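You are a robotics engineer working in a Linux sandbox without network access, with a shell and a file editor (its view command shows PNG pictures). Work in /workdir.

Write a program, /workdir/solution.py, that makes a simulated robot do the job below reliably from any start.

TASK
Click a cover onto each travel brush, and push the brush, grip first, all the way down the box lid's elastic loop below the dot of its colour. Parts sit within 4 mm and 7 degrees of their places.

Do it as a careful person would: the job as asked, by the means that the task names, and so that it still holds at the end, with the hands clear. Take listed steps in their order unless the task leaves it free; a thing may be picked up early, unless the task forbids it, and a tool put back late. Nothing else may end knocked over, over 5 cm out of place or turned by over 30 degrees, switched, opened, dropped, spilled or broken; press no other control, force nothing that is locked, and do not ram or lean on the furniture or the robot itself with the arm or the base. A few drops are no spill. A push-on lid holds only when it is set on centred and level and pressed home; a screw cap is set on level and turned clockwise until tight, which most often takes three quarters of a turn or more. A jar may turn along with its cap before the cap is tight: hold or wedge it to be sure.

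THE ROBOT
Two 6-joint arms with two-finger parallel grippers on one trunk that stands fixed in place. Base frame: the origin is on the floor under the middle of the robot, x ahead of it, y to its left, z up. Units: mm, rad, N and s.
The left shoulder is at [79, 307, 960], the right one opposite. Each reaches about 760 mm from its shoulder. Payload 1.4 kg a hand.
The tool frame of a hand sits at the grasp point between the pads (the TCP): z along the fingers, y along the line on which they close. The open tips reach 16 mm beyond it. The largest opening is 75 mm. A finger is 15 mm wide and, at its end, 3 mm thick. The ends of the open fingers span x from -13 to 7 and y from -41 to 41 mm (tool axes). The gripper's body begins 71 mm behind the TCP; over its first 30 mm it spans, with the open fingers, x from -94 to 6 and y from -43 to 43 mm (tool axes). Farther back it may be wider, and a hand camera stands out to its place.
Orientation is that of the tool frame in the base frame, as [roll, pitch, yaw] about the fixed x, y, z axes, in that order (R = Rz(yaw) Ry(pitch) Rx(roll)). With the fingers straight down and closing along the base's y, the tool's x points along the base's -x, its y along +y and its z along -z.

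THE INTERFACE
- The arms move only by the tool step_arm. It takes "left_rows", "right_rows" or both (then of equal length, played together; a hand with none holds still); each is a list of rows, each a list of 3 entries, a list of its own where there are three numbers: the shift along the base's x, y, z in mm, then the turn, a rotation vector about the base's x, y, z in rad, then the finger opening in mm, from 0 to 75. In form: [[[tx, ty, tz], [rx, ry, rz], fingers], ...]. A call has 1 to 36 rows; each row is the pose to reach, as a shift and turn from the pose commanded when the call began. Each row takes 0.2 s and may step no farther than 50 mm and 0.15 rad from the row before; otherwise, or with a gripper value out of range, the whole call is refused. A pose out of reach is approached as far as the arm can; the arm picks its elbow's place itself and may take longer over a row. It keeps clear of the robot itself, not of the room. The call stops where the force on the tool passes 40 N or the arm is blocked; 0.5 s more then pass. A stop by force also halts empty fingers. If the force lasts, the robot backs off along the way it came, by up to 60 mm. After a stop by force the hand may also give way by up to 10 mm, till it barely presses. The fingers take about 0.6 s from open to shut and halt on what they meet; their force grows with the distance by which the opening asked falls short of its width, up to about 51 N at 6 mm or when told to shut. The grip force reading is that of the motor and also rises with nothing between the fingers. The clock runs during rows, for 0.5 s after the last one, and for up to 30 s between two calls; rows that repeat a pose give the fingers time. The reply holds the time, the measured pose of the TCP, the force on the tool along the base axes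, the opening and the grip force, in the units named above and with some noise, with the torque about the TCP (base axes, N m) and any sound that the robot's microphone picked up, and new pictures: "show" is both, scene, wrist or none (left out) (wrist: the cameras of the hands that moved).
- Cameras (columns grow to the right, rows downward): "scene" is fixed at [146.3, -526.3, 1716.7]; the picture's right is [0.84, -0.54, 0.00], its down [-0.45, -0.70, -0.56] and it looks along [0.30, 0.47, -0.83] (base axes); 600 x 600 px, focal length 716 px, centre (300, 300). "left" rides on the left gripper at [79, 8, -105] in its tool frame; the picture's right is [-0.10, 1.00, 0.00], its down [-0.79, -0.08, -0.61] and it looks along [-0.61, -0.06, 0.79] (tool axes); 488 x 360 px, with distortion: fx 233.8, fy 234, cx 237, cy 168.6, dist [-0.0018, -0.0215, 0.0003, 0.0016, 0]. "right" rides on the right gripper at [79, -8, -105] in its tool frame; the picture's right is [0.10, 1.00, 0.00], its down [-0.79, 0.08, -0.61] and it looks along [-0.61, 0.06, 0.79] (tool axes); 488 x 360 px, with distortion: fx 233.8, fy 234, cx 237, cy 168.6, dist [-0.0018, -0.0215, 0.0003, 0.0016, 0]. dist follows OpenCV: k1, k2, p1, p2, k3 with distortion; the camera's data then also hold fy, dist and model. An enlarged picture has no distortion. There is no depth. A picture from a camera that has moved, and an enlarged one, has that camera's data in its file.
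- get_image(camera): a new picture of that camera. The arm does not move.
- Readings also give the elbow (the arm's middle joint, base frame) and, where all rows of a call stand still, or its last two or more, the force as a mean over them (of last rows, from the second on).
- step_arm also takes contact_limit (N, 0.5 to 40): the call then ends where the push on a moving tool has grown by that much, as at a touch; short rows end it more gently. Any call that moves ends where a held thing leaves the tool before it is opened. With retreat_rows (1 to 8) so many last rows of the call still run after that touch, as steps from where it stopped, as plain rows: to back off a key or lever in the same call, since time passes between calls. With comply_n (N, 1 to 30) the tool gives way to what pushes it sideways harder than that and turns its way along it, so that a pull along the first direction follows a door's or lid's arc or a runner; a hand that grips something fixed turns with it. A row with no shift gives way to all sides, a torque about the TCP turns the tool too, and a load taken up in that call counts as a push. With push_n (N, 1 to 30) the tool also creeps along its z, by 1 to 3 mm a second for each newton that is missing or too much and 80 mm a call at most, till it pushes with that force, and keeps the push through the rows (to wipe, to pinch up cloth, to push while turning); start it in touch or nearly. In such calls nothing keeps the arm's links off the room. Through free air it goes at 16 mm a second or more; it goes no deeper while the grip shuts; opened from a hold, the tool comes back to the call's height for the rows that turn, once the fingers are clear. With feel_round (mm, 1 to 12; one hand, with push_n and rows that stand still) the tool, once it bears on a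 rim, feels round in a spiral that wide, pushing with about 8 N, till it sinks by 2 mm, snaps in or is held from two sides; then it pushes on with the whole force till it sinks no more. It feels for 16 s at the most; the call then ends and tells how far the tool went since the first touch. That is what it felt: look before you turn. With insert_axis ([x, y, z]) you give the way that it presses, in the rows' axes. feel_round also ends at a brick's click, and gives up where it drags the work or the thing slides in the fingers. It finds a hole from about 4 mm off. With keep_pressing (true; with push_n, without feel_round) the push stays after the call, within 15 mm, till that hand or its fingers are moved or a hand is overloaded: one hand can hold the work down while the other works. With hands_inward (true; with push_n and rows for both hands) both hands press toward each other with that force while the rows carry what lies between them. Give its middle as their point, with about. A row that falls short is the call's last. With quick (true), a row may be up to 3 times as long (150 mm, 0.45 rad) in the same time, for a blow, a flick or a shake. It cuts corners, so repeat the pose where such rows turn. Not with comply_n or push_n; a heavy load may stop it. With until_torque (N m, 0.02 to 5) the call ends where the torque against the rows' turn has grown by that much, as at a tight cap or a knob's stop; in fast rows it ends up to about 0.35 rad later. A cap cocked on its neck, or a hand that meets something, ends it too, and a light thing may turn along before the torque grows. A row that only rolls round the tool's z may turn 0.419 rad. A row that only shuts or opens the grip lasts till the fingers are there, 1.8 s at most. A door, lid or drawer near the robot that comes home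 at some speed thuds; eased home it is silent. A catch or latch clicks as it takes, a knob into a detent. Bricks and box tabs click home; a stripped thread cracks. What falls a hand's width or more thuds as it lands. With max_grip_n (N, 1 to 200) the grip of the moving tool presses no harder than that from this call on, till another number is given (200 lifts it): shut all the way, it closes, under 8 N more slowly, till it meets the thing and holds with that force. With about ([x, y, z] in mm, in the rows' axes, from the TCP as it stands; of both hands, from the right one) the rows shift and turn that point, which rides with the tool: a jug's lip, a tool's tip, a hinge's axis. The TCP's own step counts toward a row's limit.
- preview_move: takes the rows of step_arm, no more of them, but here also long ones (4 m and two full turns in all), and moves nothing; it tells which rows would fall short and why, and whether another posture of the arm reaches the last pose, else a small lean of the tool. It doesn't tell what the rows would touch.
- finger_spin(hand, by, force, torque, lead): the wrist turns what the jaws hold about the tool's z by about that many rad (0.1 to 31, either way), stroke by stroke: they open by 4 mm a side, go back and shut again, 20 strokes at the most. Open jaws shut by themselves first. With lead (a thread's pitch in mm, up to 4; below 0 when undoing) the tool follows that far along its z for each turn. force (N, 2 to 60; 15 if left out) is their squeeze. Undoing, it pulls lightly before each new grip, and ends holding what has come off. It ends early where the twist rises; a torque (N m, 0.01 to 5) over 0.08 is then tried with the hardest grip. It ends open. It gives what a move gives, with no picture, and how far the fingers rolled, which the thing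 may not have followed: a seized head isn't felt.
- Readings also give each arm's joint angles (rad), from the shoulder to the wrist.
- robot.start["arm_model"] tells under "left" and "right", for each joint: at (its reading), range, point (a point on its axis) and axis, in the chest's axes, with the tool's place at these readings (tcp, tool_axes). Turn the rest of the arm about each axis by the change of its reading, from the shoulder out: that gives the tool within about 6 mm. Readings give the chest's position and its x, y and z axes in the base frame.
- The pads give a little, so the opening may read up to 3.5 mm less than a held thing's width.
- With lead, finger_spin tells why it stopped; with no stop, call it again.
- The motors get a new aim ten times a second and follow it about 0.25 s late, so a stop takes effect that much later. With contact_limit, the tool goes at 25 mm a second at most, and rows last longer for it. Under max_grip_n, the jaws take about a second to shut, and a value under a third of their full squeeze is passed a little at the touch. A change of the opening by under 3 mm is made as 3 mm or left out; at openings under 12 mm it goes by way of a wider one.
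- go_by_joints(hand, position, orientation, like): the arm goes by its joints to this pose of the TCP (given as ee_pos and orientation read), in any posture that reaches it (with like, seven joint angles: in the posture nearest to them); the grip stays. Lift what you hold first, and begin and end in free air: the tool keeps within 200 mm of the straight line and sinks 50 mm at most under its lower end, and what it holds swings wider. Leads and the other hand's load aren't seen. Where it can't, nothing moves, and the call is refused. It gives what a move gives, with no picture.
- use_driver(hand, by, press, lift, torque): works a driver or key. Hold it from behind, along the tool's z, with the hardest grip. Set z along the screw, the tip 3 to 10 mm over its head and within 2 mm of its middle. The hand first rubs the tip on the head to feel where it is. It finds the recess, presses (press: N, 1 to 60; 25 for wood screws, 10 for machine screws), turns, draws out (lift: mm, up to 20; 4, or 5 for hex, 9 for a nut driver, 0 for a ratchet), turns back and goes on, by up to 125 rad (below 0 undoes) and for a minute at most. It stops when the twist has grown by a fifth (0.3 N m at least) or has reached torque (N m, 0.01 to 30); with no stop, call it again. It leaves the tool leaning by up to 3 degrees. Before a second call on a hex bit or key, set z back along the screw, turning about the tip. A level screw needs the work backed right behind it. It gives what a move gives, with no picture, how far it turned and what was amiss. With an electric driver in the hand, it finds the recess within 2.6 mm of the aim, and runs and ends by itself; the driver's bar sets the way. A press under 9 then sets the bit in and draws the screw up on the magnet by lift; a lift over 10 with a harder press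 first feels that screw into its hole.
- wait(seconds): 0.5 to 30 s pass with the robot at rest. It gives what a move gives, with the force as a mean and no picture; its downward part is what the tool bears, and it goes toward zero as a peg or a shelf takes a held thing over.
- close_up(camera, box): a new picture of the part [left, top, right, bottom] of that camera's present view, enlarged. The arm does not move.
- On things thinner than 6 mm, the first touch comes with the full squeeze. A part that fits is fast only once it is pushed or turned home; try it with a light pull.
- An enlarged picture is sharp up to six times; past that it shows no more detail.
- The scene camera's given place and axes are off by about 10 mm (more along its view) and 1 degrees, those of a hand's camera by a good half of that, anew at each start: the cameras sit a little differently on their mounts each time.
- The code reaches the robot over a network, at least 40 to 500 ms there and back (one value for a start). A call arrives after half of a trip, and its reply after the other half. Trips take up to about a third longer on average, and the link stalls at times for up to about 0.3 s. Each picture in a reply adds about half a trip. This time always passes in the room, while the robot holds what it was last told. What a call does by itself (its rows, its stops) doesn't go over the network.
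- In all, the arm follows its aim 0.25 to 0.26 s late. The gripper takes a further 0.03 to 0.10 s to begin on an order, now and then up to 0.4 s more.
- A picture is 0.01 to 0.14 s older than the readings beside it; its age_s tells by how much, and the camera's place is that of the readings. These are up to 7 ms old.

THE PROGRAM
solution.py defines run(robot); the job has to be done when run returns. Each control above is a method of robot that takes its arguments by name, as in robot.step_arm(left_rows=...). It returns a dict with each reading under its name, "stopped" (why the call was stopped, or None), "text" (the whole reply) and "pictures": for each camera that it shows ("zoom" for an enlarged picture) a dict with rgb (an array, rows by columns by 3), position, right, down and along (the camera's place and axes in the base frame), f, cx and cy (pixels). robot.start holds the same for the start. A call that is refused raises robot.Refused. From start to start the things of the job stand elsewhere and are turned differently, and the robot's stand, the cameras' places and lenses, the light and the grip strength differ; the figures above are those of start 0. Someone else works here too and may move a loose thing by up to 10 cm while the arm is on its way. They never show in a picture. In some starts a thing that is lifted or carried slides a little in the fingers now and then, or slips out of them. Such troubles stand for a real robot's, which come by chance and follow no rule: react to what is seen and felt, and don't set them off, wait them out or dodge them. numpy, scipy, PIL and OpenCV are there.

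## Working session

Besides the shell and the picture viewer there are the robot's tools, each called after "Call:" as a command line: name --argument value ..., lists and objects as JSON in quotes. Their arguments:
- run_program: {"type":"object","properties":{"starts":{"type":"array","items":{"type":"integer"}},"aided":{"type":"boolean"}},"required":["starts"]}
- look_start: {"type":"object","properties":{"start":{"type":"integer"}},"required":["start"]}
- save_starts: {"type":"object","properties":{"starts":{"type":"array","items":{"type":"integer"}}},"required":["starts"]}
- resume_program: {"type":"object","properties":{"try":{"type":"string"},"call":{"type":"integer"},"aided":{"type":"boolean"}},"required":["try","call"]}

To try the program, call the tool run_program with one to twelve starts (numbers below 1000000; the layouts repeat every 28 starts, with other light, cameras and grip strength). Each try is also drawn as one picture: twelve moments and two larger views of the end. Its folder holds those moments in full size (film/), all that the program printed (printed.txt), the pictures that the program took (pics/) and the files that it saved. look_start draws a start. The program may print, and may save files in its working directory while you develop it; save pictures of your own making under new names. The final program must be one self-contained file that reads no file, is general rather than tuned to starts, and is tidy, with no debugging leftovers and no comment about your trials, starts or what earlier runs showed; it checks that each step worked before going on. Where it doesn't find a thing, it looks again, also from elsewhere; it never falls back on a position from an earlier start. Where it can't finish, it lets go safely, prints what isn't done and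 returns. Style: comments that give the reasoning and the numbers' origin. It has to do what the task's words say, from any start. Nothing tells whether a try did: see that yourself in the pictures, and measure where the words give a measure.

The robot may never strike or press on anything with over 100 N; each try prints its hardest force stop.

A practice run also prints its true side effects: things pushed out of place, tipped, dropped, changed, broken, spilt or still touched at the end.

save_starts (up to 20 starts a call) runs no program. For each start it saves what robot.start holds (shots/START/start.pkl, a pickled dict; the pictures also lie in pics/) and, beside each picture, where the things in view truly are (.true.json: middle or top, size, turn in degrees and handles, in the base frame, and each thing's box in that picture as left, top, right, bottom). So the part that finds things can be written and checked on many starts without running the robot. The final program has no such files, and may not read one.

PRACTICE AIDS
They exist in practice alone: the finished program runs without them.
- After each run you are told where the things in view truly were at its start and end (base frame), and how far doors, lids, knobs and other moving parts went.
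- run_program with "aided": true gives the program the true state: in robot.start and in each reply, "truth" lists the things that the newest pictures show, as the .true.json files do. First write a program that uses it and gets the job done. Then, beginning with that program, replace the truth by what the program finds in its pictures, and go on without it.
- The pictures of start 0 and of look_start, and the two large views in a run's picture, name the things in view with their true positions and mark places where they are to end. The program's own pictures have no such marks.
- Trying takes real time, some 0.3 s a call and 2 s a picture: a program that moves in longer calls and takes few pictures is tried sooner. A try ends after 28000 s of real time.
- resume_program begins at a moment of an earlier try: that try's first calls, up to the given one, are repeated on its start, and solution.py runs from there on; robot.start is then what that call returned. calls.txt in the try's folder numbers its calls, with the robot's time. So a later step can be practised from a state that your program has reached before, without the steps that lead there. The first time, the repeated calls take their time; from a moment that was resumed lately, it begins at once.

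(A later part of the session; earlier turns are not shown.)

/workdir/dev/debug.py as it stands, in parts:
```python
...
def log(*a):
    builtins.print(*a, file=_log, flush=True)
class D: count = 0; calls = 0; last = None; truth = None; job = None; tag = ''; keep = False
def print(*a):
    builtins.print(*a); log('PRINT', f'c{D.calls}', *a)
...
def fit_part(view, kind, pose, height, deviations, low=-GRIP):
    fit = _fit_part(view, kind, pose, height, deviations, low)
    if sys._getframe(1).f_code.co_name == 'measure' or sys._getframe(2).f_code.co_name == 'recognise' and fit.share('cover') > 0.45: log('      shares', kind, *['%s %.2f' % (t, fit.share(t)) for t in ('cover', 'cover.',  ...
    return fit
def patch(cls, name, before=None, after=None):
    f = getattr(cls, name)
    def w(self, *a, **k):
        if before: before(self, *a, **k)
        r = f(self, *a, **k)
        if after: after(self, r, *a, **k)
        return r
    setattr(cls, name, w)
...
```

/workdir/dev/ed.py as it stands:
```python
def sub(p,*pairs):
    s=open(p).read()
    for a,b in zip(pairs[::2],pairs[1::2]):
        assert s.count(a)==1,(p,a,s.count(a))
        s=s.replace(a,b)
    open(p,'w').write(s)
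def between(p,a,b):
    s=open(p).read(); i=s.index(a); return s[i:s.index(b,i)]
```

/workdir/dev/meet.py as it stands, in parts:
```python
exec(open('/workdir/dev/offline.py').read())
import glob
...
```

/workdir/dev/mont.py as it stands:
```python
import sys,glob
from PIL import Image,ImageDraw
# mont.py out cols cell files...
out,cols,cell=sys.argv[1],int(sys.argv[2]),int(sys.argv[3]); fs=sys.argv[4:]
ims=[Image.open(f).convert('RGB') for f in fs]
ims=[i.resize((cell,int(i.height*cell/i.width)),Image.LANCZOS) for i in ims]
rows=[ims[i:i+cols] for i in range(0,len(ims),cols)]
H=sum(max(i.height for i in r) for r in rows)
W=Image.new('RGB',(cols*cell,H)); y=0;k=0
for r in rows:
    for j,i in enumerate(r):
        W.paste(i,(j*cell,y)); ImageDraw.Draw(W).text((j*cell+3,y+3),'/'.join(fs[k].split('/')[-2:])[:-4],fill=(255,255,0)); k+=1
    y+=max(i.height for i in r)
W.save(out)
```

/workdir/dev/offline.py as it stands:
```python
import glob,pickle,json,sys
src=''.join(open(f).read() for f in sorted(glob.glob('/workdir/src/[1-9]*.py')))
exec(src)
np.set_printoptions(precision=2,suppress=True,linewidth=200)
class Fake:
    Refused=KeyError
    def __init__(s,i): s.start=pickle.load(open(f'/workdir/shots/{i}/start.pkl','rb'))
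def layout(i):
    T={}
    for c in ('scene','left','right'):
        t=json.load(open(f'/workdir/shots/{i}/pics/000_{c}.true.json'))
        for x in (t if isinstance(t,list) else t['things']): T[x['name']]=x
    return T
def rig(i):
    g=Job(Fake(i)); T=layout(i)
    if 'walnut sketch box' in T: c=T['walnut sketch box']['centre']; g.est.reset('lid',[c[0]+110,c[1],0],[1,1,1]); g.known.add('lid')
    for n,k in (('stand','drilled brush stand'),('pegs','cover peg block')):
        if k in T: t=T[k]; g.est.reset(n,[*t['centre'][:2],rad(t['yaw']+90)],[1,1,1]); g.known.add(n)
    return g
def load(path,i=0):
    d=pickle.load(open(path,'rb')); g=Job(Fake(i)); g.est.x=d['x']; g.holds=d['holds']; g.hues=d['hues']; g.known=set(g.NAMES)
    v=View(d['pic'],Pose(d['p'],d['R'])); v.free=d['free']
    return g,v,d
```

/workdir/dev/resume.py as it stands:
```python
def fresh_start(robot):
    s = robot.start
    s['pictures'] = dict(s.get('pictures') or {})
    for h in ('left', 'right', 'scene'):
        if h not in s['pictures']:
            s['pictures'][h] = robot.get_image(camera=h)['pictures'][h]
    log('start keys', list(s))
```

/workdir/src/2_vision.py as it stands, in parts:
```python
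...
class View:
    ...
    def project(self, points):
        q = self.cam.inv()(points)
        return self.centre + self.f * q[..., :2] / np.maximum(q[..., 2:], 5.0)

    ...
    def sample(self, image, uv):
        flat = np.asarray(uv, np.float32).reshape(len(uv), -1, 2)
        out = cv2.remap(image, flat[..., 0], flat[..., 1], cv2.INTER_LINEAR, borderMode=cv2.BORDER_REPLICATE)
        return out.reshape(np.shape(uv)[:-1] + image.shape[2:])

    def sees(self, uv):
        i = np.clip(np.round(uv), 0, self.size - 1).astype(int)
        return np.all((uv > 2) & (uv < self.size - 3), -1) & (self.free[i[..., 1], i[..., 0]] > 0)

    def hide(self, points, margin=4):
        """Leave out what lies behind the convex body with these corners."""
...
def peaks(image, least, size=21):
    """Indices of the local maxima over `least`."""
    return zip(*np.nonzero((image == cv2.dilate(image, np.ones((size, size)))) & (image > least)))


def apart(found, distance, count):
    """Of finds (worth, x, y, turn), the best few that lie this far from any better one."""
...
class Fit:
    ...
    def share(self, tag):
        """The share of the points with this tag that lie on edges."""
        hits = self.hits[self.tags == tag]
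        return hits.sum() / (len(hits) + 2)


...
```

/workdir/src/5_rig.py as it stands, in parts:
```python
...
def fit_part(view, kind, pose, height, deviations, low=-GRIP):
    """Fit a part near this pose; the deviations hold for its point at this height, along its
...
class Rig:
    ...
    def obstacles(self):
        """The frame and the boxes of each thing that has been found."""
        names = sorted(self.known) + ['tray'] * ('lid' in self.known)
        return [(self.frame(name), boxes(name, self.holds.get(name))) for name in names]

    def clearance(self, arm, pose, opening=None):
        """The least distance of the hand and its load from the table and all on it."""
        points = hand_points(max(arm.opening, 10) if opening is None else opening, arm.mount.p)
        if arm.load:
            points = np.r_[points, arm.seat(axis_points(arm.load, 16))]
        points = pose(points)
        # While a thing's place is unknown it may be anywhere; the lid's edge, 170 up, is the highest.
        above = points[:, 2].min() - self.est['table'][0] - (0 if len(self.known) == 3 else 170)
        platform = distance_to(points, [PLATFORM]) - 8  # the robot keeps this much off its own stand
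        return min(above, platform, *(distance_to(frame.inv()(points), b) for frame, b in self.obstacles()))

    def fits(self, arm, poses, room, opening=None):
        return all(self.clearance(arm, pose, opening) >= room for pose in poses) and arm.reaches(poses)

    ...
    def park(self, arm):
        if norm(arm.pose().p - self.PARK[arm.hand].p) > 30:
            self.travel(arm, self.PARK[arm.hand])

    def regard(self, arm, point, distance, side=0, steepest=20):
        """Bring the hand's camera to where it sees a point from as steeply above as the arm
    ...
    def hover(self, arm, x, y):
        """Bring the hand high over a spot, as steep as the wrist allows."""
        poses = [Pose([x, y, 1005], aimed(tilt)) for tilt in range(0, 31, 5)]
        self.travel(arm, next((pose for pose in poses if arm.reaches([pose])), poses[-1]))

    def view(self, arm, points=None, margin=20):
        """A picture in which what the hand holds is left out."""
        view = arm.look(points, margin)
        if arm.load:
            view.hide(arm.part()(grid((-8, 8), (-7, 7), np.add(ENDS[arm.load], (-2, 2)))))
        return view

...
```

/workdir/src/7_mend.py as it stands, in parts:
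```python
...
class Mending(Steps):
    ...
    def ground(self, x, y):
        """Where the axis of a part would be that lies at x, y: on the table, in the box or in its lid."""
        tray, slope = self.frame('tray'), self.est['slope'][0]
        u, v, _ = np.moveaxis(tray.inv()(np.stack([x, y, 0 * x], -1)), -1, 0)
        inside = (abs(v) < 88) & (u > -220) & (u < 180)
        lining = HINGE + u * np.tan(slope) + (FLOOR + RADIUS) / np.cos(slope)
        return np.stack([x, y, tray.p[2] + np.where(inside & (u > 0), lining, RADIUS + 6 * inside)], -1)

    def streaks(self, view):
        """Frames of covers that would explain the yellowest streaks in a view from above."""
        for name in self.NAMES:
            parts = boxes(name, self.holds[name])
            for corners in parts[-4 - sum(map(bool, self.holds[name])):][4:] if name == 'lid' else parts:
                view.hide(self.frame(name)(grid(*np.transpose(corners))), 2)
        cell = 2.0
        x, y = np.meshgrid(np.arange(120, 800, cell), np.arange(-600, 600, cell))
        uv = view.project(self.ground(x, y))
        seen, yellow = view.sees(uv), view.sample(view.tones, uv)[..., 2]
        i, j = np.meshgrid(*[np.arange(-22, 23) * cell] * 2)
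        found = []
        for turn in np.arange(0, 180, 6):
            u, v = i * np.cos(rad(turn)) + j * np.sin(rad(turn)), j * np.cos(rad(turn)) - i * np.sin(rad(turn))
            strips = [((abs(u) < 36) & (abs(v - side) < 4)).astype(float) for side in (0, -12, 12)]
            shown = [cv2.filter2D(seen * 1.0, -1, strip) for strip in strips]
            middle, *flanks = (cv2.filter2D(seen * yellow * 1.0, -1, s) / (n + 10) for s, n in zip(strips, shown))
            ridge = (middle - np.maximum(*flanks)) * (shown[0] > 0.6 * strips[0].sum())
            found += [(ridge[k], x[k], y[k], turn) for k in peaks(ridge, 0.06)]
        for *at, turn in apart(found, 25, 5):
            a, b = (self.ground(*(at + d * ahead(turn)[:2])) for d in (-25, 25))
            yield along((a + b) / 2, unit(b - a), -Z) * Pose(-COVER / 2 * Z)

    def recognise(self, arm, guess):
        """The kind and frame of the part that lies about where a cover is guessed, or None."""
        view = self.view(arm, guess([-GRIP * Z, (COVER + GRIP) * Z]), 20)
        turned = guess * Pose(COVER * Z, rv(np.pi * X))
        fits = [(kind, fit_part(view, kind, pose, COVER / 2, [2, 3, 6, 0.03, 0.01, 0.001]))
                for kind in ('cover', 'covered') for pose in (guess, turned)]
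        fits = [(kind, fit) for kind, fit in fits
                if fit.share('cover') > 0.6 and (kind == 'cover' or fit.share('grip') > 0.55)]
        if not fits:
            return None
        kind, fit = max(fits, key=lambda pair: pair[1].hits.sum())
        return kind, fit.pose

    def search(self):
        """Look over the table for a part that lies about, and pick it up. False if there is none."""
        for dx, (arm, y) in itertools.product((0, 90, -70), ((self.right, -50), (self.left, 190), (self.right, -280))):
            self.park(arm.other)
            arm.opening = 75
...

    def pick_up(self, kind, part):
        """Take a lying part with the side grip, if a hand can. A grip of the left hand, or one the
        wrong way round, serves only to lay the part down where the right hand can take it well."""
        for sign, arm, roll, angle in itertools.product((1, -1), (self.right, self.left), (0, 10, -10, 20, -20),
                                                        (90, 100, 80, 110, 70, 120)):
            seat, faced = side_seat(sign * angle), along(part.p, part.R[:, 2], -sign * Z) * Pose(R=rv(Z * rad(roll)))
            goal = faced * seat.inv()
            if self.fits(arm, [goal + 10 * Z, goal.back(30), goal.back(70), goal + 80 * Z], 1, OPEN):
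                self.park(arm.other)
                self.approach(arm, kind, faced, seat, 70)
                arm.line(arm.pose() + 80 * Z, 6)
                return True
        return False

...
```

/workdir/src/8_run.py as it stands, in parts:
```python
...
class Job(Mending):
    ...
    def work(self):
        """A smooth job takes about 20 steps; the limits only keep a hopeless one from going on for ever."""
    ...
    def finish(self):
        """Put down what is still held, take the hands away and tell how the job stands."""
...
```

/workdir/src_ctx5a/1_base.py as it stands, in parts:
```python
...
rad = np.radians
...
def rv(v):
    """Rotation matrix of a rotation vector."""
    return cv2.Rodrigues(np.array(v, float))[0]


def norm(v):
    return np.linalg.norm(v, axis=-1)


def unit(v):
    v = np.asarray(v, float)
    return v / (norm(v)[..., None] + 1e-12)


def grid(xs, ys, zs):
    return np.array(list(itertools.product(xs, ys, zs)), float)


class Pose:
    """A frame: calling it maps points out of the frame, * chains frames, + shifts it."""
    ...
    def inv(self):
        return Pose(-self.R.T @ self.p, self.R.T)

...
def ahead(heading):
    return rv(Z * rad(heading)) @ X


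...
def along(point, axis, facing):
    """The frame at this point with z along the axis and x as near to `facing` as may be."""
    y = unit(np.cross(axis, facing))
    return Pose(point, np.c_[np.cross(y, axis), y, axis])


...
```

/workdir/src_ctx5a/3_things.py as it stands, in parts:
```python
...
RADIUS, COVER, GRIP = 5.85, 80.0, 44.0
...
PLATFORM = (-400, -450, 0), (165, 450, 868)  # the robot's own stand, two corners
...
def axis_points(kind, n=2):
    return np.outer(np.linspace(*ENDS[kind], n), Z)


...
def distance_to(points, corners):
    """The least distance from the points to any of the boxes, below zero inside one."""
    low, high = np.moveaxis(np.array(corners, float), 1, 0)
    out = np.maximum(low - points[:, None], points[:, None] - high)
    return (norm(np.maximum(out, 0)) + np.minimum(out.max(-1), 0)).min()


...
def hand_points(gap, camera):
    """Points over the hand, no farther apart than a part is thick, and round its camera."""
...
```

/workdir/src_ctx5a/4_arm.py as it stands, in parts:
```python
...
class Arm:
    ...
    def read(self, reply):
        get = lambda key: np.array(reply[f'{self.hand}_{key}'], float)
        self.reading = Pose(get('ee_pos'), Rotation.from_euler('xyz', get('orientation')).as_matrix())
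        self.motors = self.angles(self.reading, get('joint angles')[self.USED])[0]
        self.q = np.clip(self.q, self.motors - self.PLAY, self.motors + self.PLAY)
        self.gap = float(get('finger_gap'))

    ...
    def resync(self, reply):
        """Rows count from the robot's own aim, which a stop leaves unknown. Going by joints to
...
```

```bash
cd /workdir; cat > dev/streak.py <<'EOF'
exec(open('/workdir/dev/offline.py').read())
def streaks(self, view, wb):
        for frame, bodies in self.obstacles():
            for low, high in bodies:
                if min(np.subtract(high, low)[:2]) < 100:
                    view.hide(frame(grid(*zip(low, high))), 2)
        cell = 2.0
        x, y = np.meshgrid(np.arange(120, 800, cell), np.arange(-600, 600, cell))
        uv = view.project(self.ground(x, y))
        seen, brass = view.sees(uv) * 1.0, view.sample(view.tones, uv) @ [wb, 0, 1]
        soft = lambda image: cv2.GaussianBlur(image, (0, 0), 3)
        brass = np.where(seen, brass, soft(seen * brass) / (soft(seen) + 1e-6))
        i, j = np.meshgrid(*[np.arange(-22, 23) * cell] * 2)
        found = []
        for turn in np.arange(0, 180, 6):
            u, v = i * np.cos(rad(turn)) + j * np.sin(rad(turn)), j * np.cos(rad(turn)) - i * np.sin(rad(turn))
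            strips = [(abs(u) < 36) & (abs(v - side) < 4) for side in (0, -12, 12)]
            middle, *flanks = (cv2.filter2D(brass, -1, strip / strip.sum()) for strip in strips)
            ridge = (middle - np.maximum(*flanks)) * (cv2.filter2D(seen, -1, strips[0] / strips[0].sum()) > 0.7)
            found += [(ridge[k], x[k], y[k], turn) for k in peaks(ridge, 0.06)]
        best = apart(found, 30, 5)
        return [(round(max(f[0] for f in found if list(f[1:]) == b), 2), *[int(c) for c in b]) for b in best]
for f in sorted(glob.glob('/workdir/runs/026_start0/*wide.pkl')):
    for wb in (0.3, 0.6):
        g, v, d = load(f); print(f[-12:], wb, [tuple(map(float,s)) for s in streaks(g, v, wb)])
EOF
python3 dev/streak.py
```

```text
011_wide.pkl 0.3 [(0.38, 380.0, -292.0, 6.0), (0.26, 408.0, -8.0, 12.0), (0.19, 454.0, -116.0, 24.0), (0.17, 690.0, -104.0, 90.0), (0.16, 416.0, -294.0, 168.0)]
011_wide.pkl 0.6 [(0.43, 380.0, -292.0, 6.0), (0.3, 454.0, -116.0, 24.0), (0.25, 408.0, -8.0, 12.0), (0.18, 690.0, -102.0, 90.0), (0.17, 798.0, 10.0, 90.0)]
012_wide.pkl 0.3 [(0.35, 400.0, -14.0, 12.0), (0.1, 792.0, 266.0, 0.0), (0.1, 454.0, -116.0, 24.0), (0.1, 364.0, -12.0, 168.0), (0.09, 434.0, -16.0, 162.0)]
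012_wide.pkl 0.6 [(0.4, 402.0, -14.0, 6.0), (0.25, 792.0, 266.0, 0.0), (0.24, 454.0, -116.0, 24.0), (0.19, 750.0, 238.0, 102.0), (0.14, 780.0, 72.0, 78.0)]
013_wide.pkl 0.3 [(0.45, 384.0, -294.0, 6.0), (0.17, 798.0, 376.0, 90.0), (0.15, 424.0, -12.0, 0.0), (0.14, 352.0, -306.0, 30.0), (0.13, 278.0, -102.0, 84.0)]
013_wide.pkl 0.6 [(0.5, 384.0, -294.0, 6.0), (0.23, 798.0, 376.0, 90.0), (0.23, 398.0, -12.0, 12.0), (0.18, 278.0, -110.0, 90.0), (0.17, 352.0, -306.0, 30.0)]
014_wide.pkl 0.3 [(0.31, 414.0, -6.0, 12.0), (0.28, 458.0, -114.0, 24.0), (0.17, 692.0, -110.0, 90.0), (0.13, 798.0, 380.0, 90.0), (0.12, 798.0, 36.0, 90.0)]
014_wide.pkl 0.6 [(0.41, 454.0, -116.0, 24.0), (0.33, 414.0, -6.0, 12.0), (0.2, 798.0, 36.0, 90.0), (0.18, 692.0, -108.0, 90.0), (0.18, 798.0, 380.0, 90.0)]
015_wide.pkl 0.3 [(0.27, 404.0, -12.0, 12.0), (0.11, 436.0, -10.0, 168.0), (0.1, 370.0, -22.0, 30.0), (0.08, 754.0, 596.0, 48.0), (0.08, 788.0, 268.0, 0.0)]
015_wide.pkl 0.6 [(0.33, 402.0, -12.0, 12.0), (0.21, 790.0, 268.0, 0.0), (0.2, 448.0, -116.0, 24.0), (0.17, 750.0, 240.0, 96.0), (0.15, 436.0, -10.0, 174.0)]
016_wide.pkl 0.3 [(0.48, 386.0, -292.0, 6.0), (0.29, 460.0, -114.0, 24.0), (0.24, 412.0, -8.0, 12.0), (0.19, 798.0, 382.0, 90.0), (0.18, 420.0, -294.0, 168.0)]
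016_wide.pkl 0.6 [(0.56, 386.0, -292.0, 6.0), (0.39, 460.0, -114.0, 24.0), (0.26, 798.0, 380.0, 90.0), (0.26, 400.0, -10.0, 12.0), (0.2, 418.0, -294.0, 168.0)]
```

```bash
cd /workdir; cat > /tmp/p.py <<'EOF'
exec(open('/workdir/dev/ed.py').read())
p='/workdir/src/7_mend.py'
sub(p, between(p,'    def streaks(','    def pick_up('), '''    def streaks(self, view):
        """Frames of covers that would explain the streaks of brass in a view from above. Brass is
        yellower than the table and brighter than the box; a cover makes a ridge of 0.2 to 0.5."""
        for frame, bodies in self.obstacles():
            for low, high in bodies:
                if min(np.subtract(high, low)[:2]) < 100:  # all but the floors
                    view.hide(frame(grid(*zip(low, high))), 2)
        cell = 2.0
        x, y = np.meshgrid(np.arange(150, 700, cell), np.arange(-560, 560, cell))
        uv = view.project(self.ground(x, y))
        seen, brass = view.sees(uv) * 1.0, view.sample(view.tones, uv) @ [0.5, 0, 1]
        soft = lambda image: cv2.GaussianBlur(image, (0, 0), 3)
        brass = np.where(seen, brass, soft(seen * brass) / (soft(seen) + 1e-6))  # a hidden patch is no edge
        i, j = np.meshgrid(*[np.arange(-22, 23) * cell] * 2)
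        found = []
        for turn in np.arange(0, 180, 6):
            u, v = i * np.cos(rad(turn)) + j * np.sin(rad(turn)), j * np.cos(rad(turn)) - i * np.sin(rad(turn))
            strips = [(abs(u) < 36) & (abs(v - side) < 4) for side in (0, -12, 12)]
            middle, *flanks = (cv2.filter2D(brass, -1, strip / strip.sum()) for strip in strips)
            ridge = (middle - np.maximum(*flanks)) * (cv2.filter2D(seen, -1, strips[0] / strips[0].sum()) > 0.7)
            found += [(ridge[k], x[k], y[k], turn) for k in peaks(ridge, 0.17)]
        for *at, turn in apart(found, 45, 3):
            a, b = (self.ground(*(at + d * ahead(turn)[:2])) for d in (-25, 25))
            yield along((a + b) / 2, unit(b - a), -Z) * Pose(-COVER / 2 * Z)

    def recognise(self, guess):
        """The kind and frame of the part that lies about where a cover is guessed, or None. It takes
        a close look to tell the cover's tapered top from its mouth."""
        arm = self.left if guess.p[1] > 40 else self.right
        self.regard(arm, guess(COVER / 2 * Z), 210, steepest=0)
        view, fits = self.view(arm, guess([-GRIP * Z, (COVER + GRIP) * Z]), 15), []
        for kind, pose in itertools.product(('cover', 'covered'), (guess, guess * Pose(COVER * Z, rv(np.pi * X)))):
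            fit = fit_part(view, kind, pose, COVER / 2, [2, 4, 8, 0.05, 0.01, 0.001])
            whole = fit.share('cover') > 0.6 and (kind == 'cover' or fit.share('grip') > 0.55)
            if whole and self.room(fit.pose(axis_points(kind, 9))) > 2:  # else it is the edge of a known thing
                fits.append((fit.hits.sum(), kind, fit.pose))
        return max(fits, key=lambda f: f[0])[1:] if fits else None

    def search(self):
        """Look over the table for a part that lies about, and pick it up. False if there is none."""
        tried = []
        for x, (arm, y) in itertools.product((300, 390), ((self.right, -50), (self.left, 190), (self.right, -280))):
            self.park(arm.other)
            arm.opening = 75
            self.hover(arm, x, y)
            for guess in self.streaks(self.view(arm)):
                if all(norm(guess.p - p) > 15 for p in tried):
                    tried.append(guess.p)
                    found = self.recognise(guess)
                    if found and self.pick_up(*found):
                        return True
        return False

''')
p='/workdir/src/5_rig.py'
sub(p, between(p,'    def clearance(','    def fits('), '''    def room(self, points):
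        """The least distance of these points from the table and all on it."""
        # While a thing's place is unknown it may be anywhere; the lid's edge, 170 up, is the highest.
        above = points[:, 2].min() - self.est['table'][0] - (0 if len(self.known) == 3 else 170)
        platform = distance_to(points, [PLATFORM]) - 8  # the robot keeps this much off its own stand
        return min(above, platform, *(distance_to(frame.inv()(points), b) for frame, b in self.obstacles()))

    def clearance(self, arm, pose, opening=None):
        """The room round the hand and its load."""
        points = hand_points(max(arm.opening, 10) if opening is None else opening, arm.mount.p)
        if arm.load:
            points = np.r_[points, arm.seat(axis_points(arm.load, 16))]
        return self.room(pose(points))

''')
sub('/workdir/dev/debug.py', "if sys._getframe(1).f_code.co_name == 'measure' or sys._getframe(2).f_code.co_name == 'recognise' and", "if sys._getframe(1).f_code.co_name == 'measure' or sys._getframe(1).f_code.co_name == 'recognise' and")
EOF
python3 /tmp/p.py
cat > dev/e9.py <<'EOF'
patch(Job, 'recognise', after=lambda s, r, g: log('## guess', g(40 * Z).round(0), r and (r[0], r[1](40 * Z).round(0), r[1].R[:, 2].round(2))))
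def run(robot):
    fresh_start(robot); g = Job(robot); D.keep = True
    for a in (g.left, g.right): a.opening = 75; a.resync(robot.start)
    g.holds['pegs'] = [None] * 4
    g.work(); g.finish()
EOF
dev/build.sh dev/resume.py dev/e9.py
```

```text
(no output)
```

Call:
resume_program --try "017_start0" --call 109

```text
start 0: the program ran to its end; ended at 1233 s after 517 calls; force stops 0; side effects: none; picture: runs/027_start0/film.png
truly, at the start (base frame, mm): walnut sketch box middle [440.0, -140.0, 760.0], turned -90.0 degrees; red travel brush middle [471.0, 75.0, 798.0], turned -80.0 degrees; yellow travel brush middle [456.0, 154.0, 799.0], turned -80.0 degrees; green travel brush middle [478.0, 36.0, 800.0], turned -80.0 degrees; blue travel brush middle [463.0, 114.0, 801.0], turned -80.0 degrees; brass travel cover middle [488.0, -292.0, 798.0], turned -95.0 degrees; brass travel cover middle [485.0, -332.0, 798.0], turned -95.0 degrees; brass travel cover middle [481.0, -372.0, 798.0], turned -95.0 degrees; brass travel cover middle [477.0, -412.0, 798.0], turned -95.0 degrees; label middle [666.0, 445.0, 815.0], turned -90.0 degrees; drilled brush stand middle [467.0, 95.0, 757.0], turned -80.0 degrees; cover peg block middle [483.0, -352.0, 759.0], turned -95.0 degrees; teal mailer right front ear middle [527.0, 690.0, 741.0], turned to -0.0 degrees (shut 90.0, open 0.0); teal mailer right inner wall middle [610.0, 623.0, 741.0], turned to 0.0 degrees (shut 90.0, open 0.0)
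truly, at the end (base frame, mm): walnut sketch box middle [440.0, -140.0, 760.0], turned -90.0 degrees; red travel brush middle [471.0, 75.0, 798.0], turned -80.0 degrees; yellow travel brush middle [600.0, -123.0, 806.0], turned -131.0 degrees; green travel brush middle [478.0, 36.0, 800.0], turned -80.0 degrees; blue travel brush middle [602.0, -191.0, 807.0], turned -115.0 degrees; brass travel cover middle [630.0, -123.0, 827.0], turned -59.0 degrees; brass travel cover middle [630.0, -191.0, 827.0], turned -81.0 degrees; brass travel cover middle [473.0, -141.0, 752.0], turned -69.0 degrees; brass travel cover middle [484.0, -356.0, 764.0], turned 82.0 degrees; cover peg block middle [476.0, -351.0, 759.0], turned -95.0 degrees; blue brush loop middle [582.0, -191.0, 795.0], slid to 0.1 (shut 0.0, open 3.0); green brush loop middle [582.0, -157.0, 795.0], slid to -0.0 (shut 0.0, open 3.0); yellow brush loop middle [582.0, -123.0, 795.0], slid to 0.1 (shut 0.0, open 3.0); drilled brush stand middle [467.0, 95.0, 757.0], turned -80.0 degrees; red brush loop middle [582.0, -89.0, 795.0], slid to -0.0 (shut 0.0, open 3.0); walnut box lid middle [647.0, -140.0, 832.0], turned to 145.0 degrees (shut 0.0, open 145.0)
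truly, parts that move: teal mailer right front ear turns from 90 (shut) to 0 (open) degrees: -0 at the start, -0 to -0 on the way, -0 at the end; teal mailer right inner wall turns from 90 (shut) to 0 (open) degrees: 0 at the start, 0 to 0 on the way, 0 at the end; blue brush loop slides from 0 (shut) to 3 (open) mm: -0 at the start, -0 to 0.9 on the way, 0.1 at the end; green brush loop slides from 0 (shut) to 3 (open) mm: -0 at the start, -0 to -0 on the way, -0 at the end; yellow brush loop slides from 0 (shut) to 3 (open) mm: -0 at the start, -0 to 0.9 on the way, 0.1 at the end; red brush loop slides from 0 (shut) to 3 (open) mm: -0 at the start, -0 to -0 on the way, -0 at the end; walnut box lid turns from 0 (shut) to 145 (open) degrees: 145 at the start, 145 to 145 on the way, 145 at the end
Trouble: the left hand did not see the part that it was to take
Trouble: the part in the right hand was not seen
Trouble: the part in the right hand was not seen
Trouble: the part in the right hand was not seen
Trouble: the part in the right hand was not seen
Trouble: the part in the right hand was not seen
Trouble: the part in the right hand was not seen
Trouble: the part in the right hand was not seen
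Trouble: the part in the right hand was not seen
Trouble: the part in the right hand was not seen
Trouble: the part in the right hand was not seen
Trouble: the part in the right hand was not seen
Trouble: the part in the right hand was not seen
Trouble: the part in the right hand was not seen
Trouble: the part in the right hand was not seen
Trouble: the part in the right hand was not seen
Trouble: the part in the right hand was not seen
Trouble: the part in the right hand was not seen
Not done: no covered brush is home in loop 1, 3 (from the left).
```

```bash
cd /workdir/runs/027_start0; grep -E "^==|##|PRINT|STOP|TEXT|shares" log.txt | cut -c1-170 | head -120
```

```text
== find c10 t228.5 stand ---- bbbb ----
== find c14 t233.7 pegs ---- bbbb ----
== find c18 t240.7 lid ---- bbbb ----
== take_stock c21 t245.5 stand ---- bbbb ----
== take_stock c24 t254.9 pegs ---- bbbb ----
== take_stock c27 t265.1 lid ---- bbbb ----
== search c31 t273.7 ---- bbbb ----
      shares cover cover 0.97 cover. 0.66 grip 0.00 sum 121
      shares cover cover 0.92 cover. 0.82 grip 0.00 sum 119
      shares covered cover 0.97 cover. 0.37 grip 0.07 sum 123
      shares covered cover 0.92 cover. 0.83 grip 0.05 sum 123
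## guess [ 380. -292.  746.] ('cover', array([ 386., -291.,  746.]), array([0.99, 0.15, 0.  ]))
== pick_up c35 t284.0 cover ---- bbbb ----
== approach c35 t284.0 right cover 70 ---- bbbb ----
      shares cover cover 0.96 cover. 0.87 grip 0.00 sum 125
      shares cover cover 0.93 cover. 0.84 grip 0.00 sum 121
      shares cover cover 0.90 cover. 0.85 grip 0.00 sum 118
      shares cover cover 0.86 cover. 0.81 grip 0.00 sum 38
== hand_over c46 t302.1 right ---- bbbb ----
      shares cover cover 0.84 cover. 0.79 grip 0.00 sum 37
== approach c48 t308.0 left cover 90 ---- bbbb ----
      shares cover cover 0.00 cover. 0.08 grip 0.00 sum 1
PRINT c50 Trouble: the left hand did not see the part that it was to take
== regroup c53 t314.6 ---- bbbb ----
== take_stock c55 t319.5 stand ---- bbbb ----
== take_stock c58 t329.9 lid ---- bbbb ----
      shares cover cover 0.84 cover. 0.88 grip 0.00 sum 39
== hand_over c61 t337.5 right ---- bbbb ----
      shares cover cover 0.82 cover. 0.80 grip 0.00 sum 34
      shares cover cover 0.81 cover. 0.83 grip 0.00 sum 29
PRINT c65 Trouble: the part in the right hand was not seen
== regroup c68 t351.5 ---- bbbb ----
== take_stock c70 t357.0 stand ---- bbbb ----
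== take_stock c73 t366.1 lid ---- bbbb ----
      shares cover cover 0.78 cover. 0.88 grip 0.00 sum 36
== hand_over c76 t373.2 right ---- bbbb ----
      shares cover cover 0.85 cover. 0.79 grip 0.00 sum 35
      shares cover cover 0.83 cover. 0.81 grip 0.00 sum 30
PRINT c80 Trouble: the part in the right hand was not seen
== regroup c83 t386.6 ---- bbbb ----
== take_stock c85 t392.3 stand ---- bbbb ----
== take_stock c88 t401.4 lid ---- bbbb ----
      shares cover cover 0.83 cover. 0.88 grip 0.00 sum 37
== hand_over c91 t408.8 right ---- bbbb ----
      shares cover cover 0.84 cover. 0.79 grip 0.00 sum 35
      shares cover cover 0.79 cover. 0.82 grip 0.00 sum 29
PRINT c95 Trouble: the part in the right hand was not seen
== regroup c98 t422.2 ---- bbbb ----
== take_stock c100 t427.6 stand ---- bbbb ----
== take_stock c103 t436.8 lid ---- bbbb ----
      shares cover cover 0.81 cover. 0.88 grip 0.00 sum 37
== hand_over c106 t444.2 right ---- bbbb ----
      shares cover cover 0.84 cover. 0.79 grip 0.00 sum 35
== approach c109 t457.7 left cover 90 ---- bbbb ----
      shares cover cover 0.93 cover. 0.83 grip 0.00 sum 44
      shares cover cover 0.92 cover. 0.83 grip 0.00 sum 32
      shares cover cover 0.89 cover. 0.83 grip 0.00 sum 27
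== take_stock c121 t484.6 pegs ---- bbbb ----
      shares cover cover 0.80 cover. 0.89 grip 0.00 sum 67
== set_cover c125 t494.6 left ---- bbbb ----
      shares cover cover 0.90 cover. 0.89 grip 0.00 sum 72
      shares cover cover 0.95 cover. 0.89 grip 0.00 sum 75
      shares brush cover 0.00 cover. 0.00 grip 0.00 sum 80
== click c141 t522.0 3 ---- bbbb ----
   TEXT 144 heard: snap
      shares cover cover 0.96 cover. 0.87 grip 0.00 sum 76
      shares covered cover 0.96 cover. 0.80 grip 0.94 sum 140
      shares covered cover 0.96 cover. 0.80 grip 0.91 sum 141
      shares covered cover 0.96 cover. 0.78 grip 0.91 sum 140
== hand_over c153 t538.5 left ---- bbb- ----
      shares covered cover 0.94 cover. 0.78 grip 0.84 sum 135
== approach c155 t544.2 right covered 90 ---- bbb- ----
      shares covered cover 0.90 cover. 0.00 grip 0.90 sum 127
      shares covered cover 0.88 cover. 0.00 grip 0.90 sum 126
      shares covered cover 0.85 cover. 0.00 grip 0.91 sum 122
      shares covered cover 0.52 cover. 0.59 grip 0.91 sum 82
== push_in c167 t567.9 ---- bbb- ----
      shares covered cover 0.59 cover. 0.66 grip 0.92 sum 86
      shares covered cover 0.63 cover. 0.67 grip 0.93 sum 77
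      shares covered cover 0.62 cover. 0.60 grip 0.93 sum 76
== take_stock c192 t611.9 lid ---- bbb- ----
== search c194 t615.7 ---- bbb- --h-
      shares cover cover 0.96 cover. 0.86 grip 0.00 sum 125
      shares cover cover 0.91 cover. 0.82 grip 0.00 sum 119
      shares covered cover 0.96 cover. 0.44 grip 0.04 sum 123
      shares covered cover 0.90 cover. 0.83 grip 0.38 sum 141
## guess [412.   0. 746.] ('cover', array([417.,   2., 746.]), array([ 0.98,  0.2 , -0.  ]))
== pick_up c198 t625.6 cover ---- bbb- --h-
== approach c198 t625.6 right cover 70 ---- bbb- --h-
      shares cover cover 0.93 cover. 0.90 grip 0.00 sum 122
      shares cover cover 0.90 cover. 0.90 grip 0.00 sum 119
      shares cover cover 0.91 cover. 0.90 grip 0.00 sum 119
      shares cover cover 0.92 cover. 0.91 grip 0.00 sum 121
      shares cover cover 0.84 cover. 0.88 grip 0.00 sum 40
== hand_over c211 t646.0 right ---- bbb- --h-
      shares cover cover 0.75 cover. 0.84 grip 0.00 sum 35
      shares cover cover 0.67 cover. 0.67 grip 0.00 sum 32
PRINT c214 Trouble: the part in the right hand was not seen
== regroup c217 t651.0 ---- bbb- --h-
== take_stock c219 t656.4 stand ---- bbb- --h-
== take_stock c222 t665.1 lid ---- bbb- --h-
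      shares cover cover 0.87 cover. 0.87 grip 0.00 sum 42
== hand_over c225 t672.5 right ---- bbb- --h-
      shares cover cover 0.64 cover. 0.86 grip 0.00 sum 33
      shares cover cover 0.61 cover. 0.71 grip 0.00 sum 29
PRINT c229 Trouble: the part in the right hand was not seen
== regroup c232 t685.0 ---- bbb- --h-
== take_stock c234 t690.4 stand ---- bbb- --h-
== take_stock c237 t699.2 lid ---- bbb- --h-
      shares cover cover 0.85 cover. 0.79 grip 0.00 sum 38
== hand_over c240 t706.5 right ---- bbb- --h-
      shares cover cover 0.72 cover. 0.85 grip 0.00 sum 37
      shares cover cover 0.60 cover. 0.67 grip 0.00 sum 28
PRINT c244 Trouble: the part in the right hand was not seen
== regroup c247 t719.1 ---- bbb- --h-
== take_stock c249 t724.5 stand ---- bbb- --h-
== take_stock c252 t733.4 lid ---- bbb- --h-
      shares cover cover 0.86 cover. 0.82 grip 0.00 sum 40
== hand_over c255 t740.7 right ---- bbb- --h-
      shares cover cover 0.78 cover. 0.85 grip 0.00 sum 38
```

```bash
cd /workdir/runs/027_start0; grep -n -A28 "== hand_over c46" log.txt | cut -c1-190; grep -E "^==|##|PRINT|STOP|TEXT" log.txt | grep -v "take_stock\|regroup" | sed -n '40,200p' | cut -c1-150
```

```text
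45:== hand_over c46 t302.1 right ---- bbbb ----
46-      shares cover cover 0.84 cover. 0.79 grip 0.00 sum 37
47-   [020 c48] cover score 0.61 n 41 at [361.8 -32.2 975.9] sd [0.2 1.3 0.5] moved [-0.1 -0.  -0.  -0.  -0.   0. ]
48-      seat right h 16.2 [0.  0.  8.6] slant 90.9 gap 10.8
49-== approach c48 t308.0 left cover 90 ---- bbbb ----
50-      shares cover cover 0.00 cover. 0.08 grip 0.00 sum 1
51-   [021 c50] cover score 0.02 n 32 at [361.6 -32.5 973.4] sd [2.5 3.3 1.5] moved [-1.   0.8 -1.9  0.3  0.3  0. ]
52-PRINT c50 Trouble: the left hand did not see the part that it was to take
53-== regroup c53 t314.6 ---- bbbb ----
54-== take_stock c55 t319.5 stand ---- bbbb ----
55-   [025 c58] stand score 0.81 n 202 at [455.8  91.4 739.4] sd [0.5 0.2 0.8] moved [-0.6  0.7 -0.4 -0.1 -0.1 -0.1]
56-      STOCK stand True ['brush', 'brush', 'brush', 'brush']
57-== take_stock c58 t329.9 lid ---- bbbb ----
58-   [026 c60] lid score 0.87 n 291 at [ 537.9 -145.1  781.6] sd [0.3 0.3 0.4] moved [-11.9  -5.1  10.   -0.1   0.1   0.5]
59-      STOCK lid True [None, None, None, None]
60-      shares cover cover 0.84 cover. 0.88 grip 0.00 sum 39
61-   [027 c61] cover score 0.63 n 42 at [ 281.7 -316.6 1001.2] sd [0.7 0.2 1.1] moved [-0.1 -0.  -0.7 -0.  -0.2  0. ]
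62-      seat right h 16.9 [0.  0.  8.5] slant 90.6 gap 10.8
63-== hand_over c61 t337.5 right ---- bbbb ----
64-      shares cover cover 0.82 cover. 0.80 grip 0.00 sum 34
65-   [028 c64] cover score 0.59 n 38 at [355.6 -31.7 972. ] sd [0.2 1.3 0.5] moved [-0.1  0.   0.5 -0.1  0.3  0. ]
66-      shares cover cover 0.81 cover. 0.83 grip 0.00 sum 29
67-   [029 c65] cover score 0.56 n 32 at [355.5 -32.3 972.4] sd [0.4 2.9 1.2] moved [-0.6  0.   0.3 -0.1  0.7  0. ]
68-PRINT c65 Trouble: the part in the right hand was not seen
69-== regroup c68 t351.5 ---- bbbb ----
70-== take_stock c70 t357.0 stand ---- bbbb ----
71-   [033 c73] stand score 0.81 n 201 at [462.2 101.6 739.7] sd [0.5 0.2 0.8] moved [ 0.4  0.7 -0.1  0.  -0.2 -0. ]
72-      STOCK stand True ['brush', 'brush', 'brush', 'brush']
73-== take_stock c73 t366.1 lid ---- bbbb ----
== search c292 t833.6 ---- bbb- --h-
## guess [ 452. -108.  752.] ('cover', array([ 454., -105.,  753.]), array([0.89, 0.46, 0.  ]))
== pick_up c296 t843.8 cover ---- bbb- --h-
== approach c296 t843.8 right cover 70 ---- bbb- --h-
== hand_over c307 t861.0 right ---- bbb- --h-
== approach c309 t865.4 left cover 90 ---- bbb- --h-
== set_cover c324 t892.8 left ---- bbb- --h-
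== click c340 t918.3 2 ---- bbb- --h-
   TEXT 342 heard: snap
== hand_over c351 t933.4 left ---- bb-- --h-
== approach c353 t939.1 right covered 90 ---- bb-- --h-
== push_in c365 t963.1 ---- bb-- --h-
== search c390 t1006.6 ---- bb-- h-h-
## guess [ 470. -134.  751.] ('cover', array([ 473., -131.,  752.]), array([0.93, 0.37, 0.  ]))
== pick_up c394 t1016.4 cover ---- bb-- h-h-
== approach c394 t1016.4 right cover 70 ---- bb-- h-h-
PRINT c410 Trouble: the part in the right hand was not seen
== hand_over c421 t1058.9 right ---- bb-- h-h-
PRINT c425 Trouble: the part in the right hand was not seen
PRINT c437 Trouble: the part in the right hand was not seen
PRINT c448 Trouble: the part in the right hand was not seen
PRINT c459 Trouble: the part in the right hand was not seen
PRINT c470 Trouble: the part in the right hand was not seen
PRINT c481 Trouble: the part in the right hand was not seen
PRINT c492 Trouble: the part in the right hand was not seen
PRINT c503 Trouble: the part in the right hand was not seen
== finish c503 t1203.0 ---- bb-- h-h-
== lay_down c509 t1215.9 right ---- bb-- h-h-
PRINT c514 Not done: no covered brush is home in loop 1, 3 (from the left).
```

```bash
cd /workdir/runs/027_start0; python3 ../../dev/mont.py /tmp/m.png 3 560 019_*.jpg 020_*.jpg 021_*.jpg 022_*.jpg 023_*.jpg 024_*.jpg
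```

```text
(no output)
```

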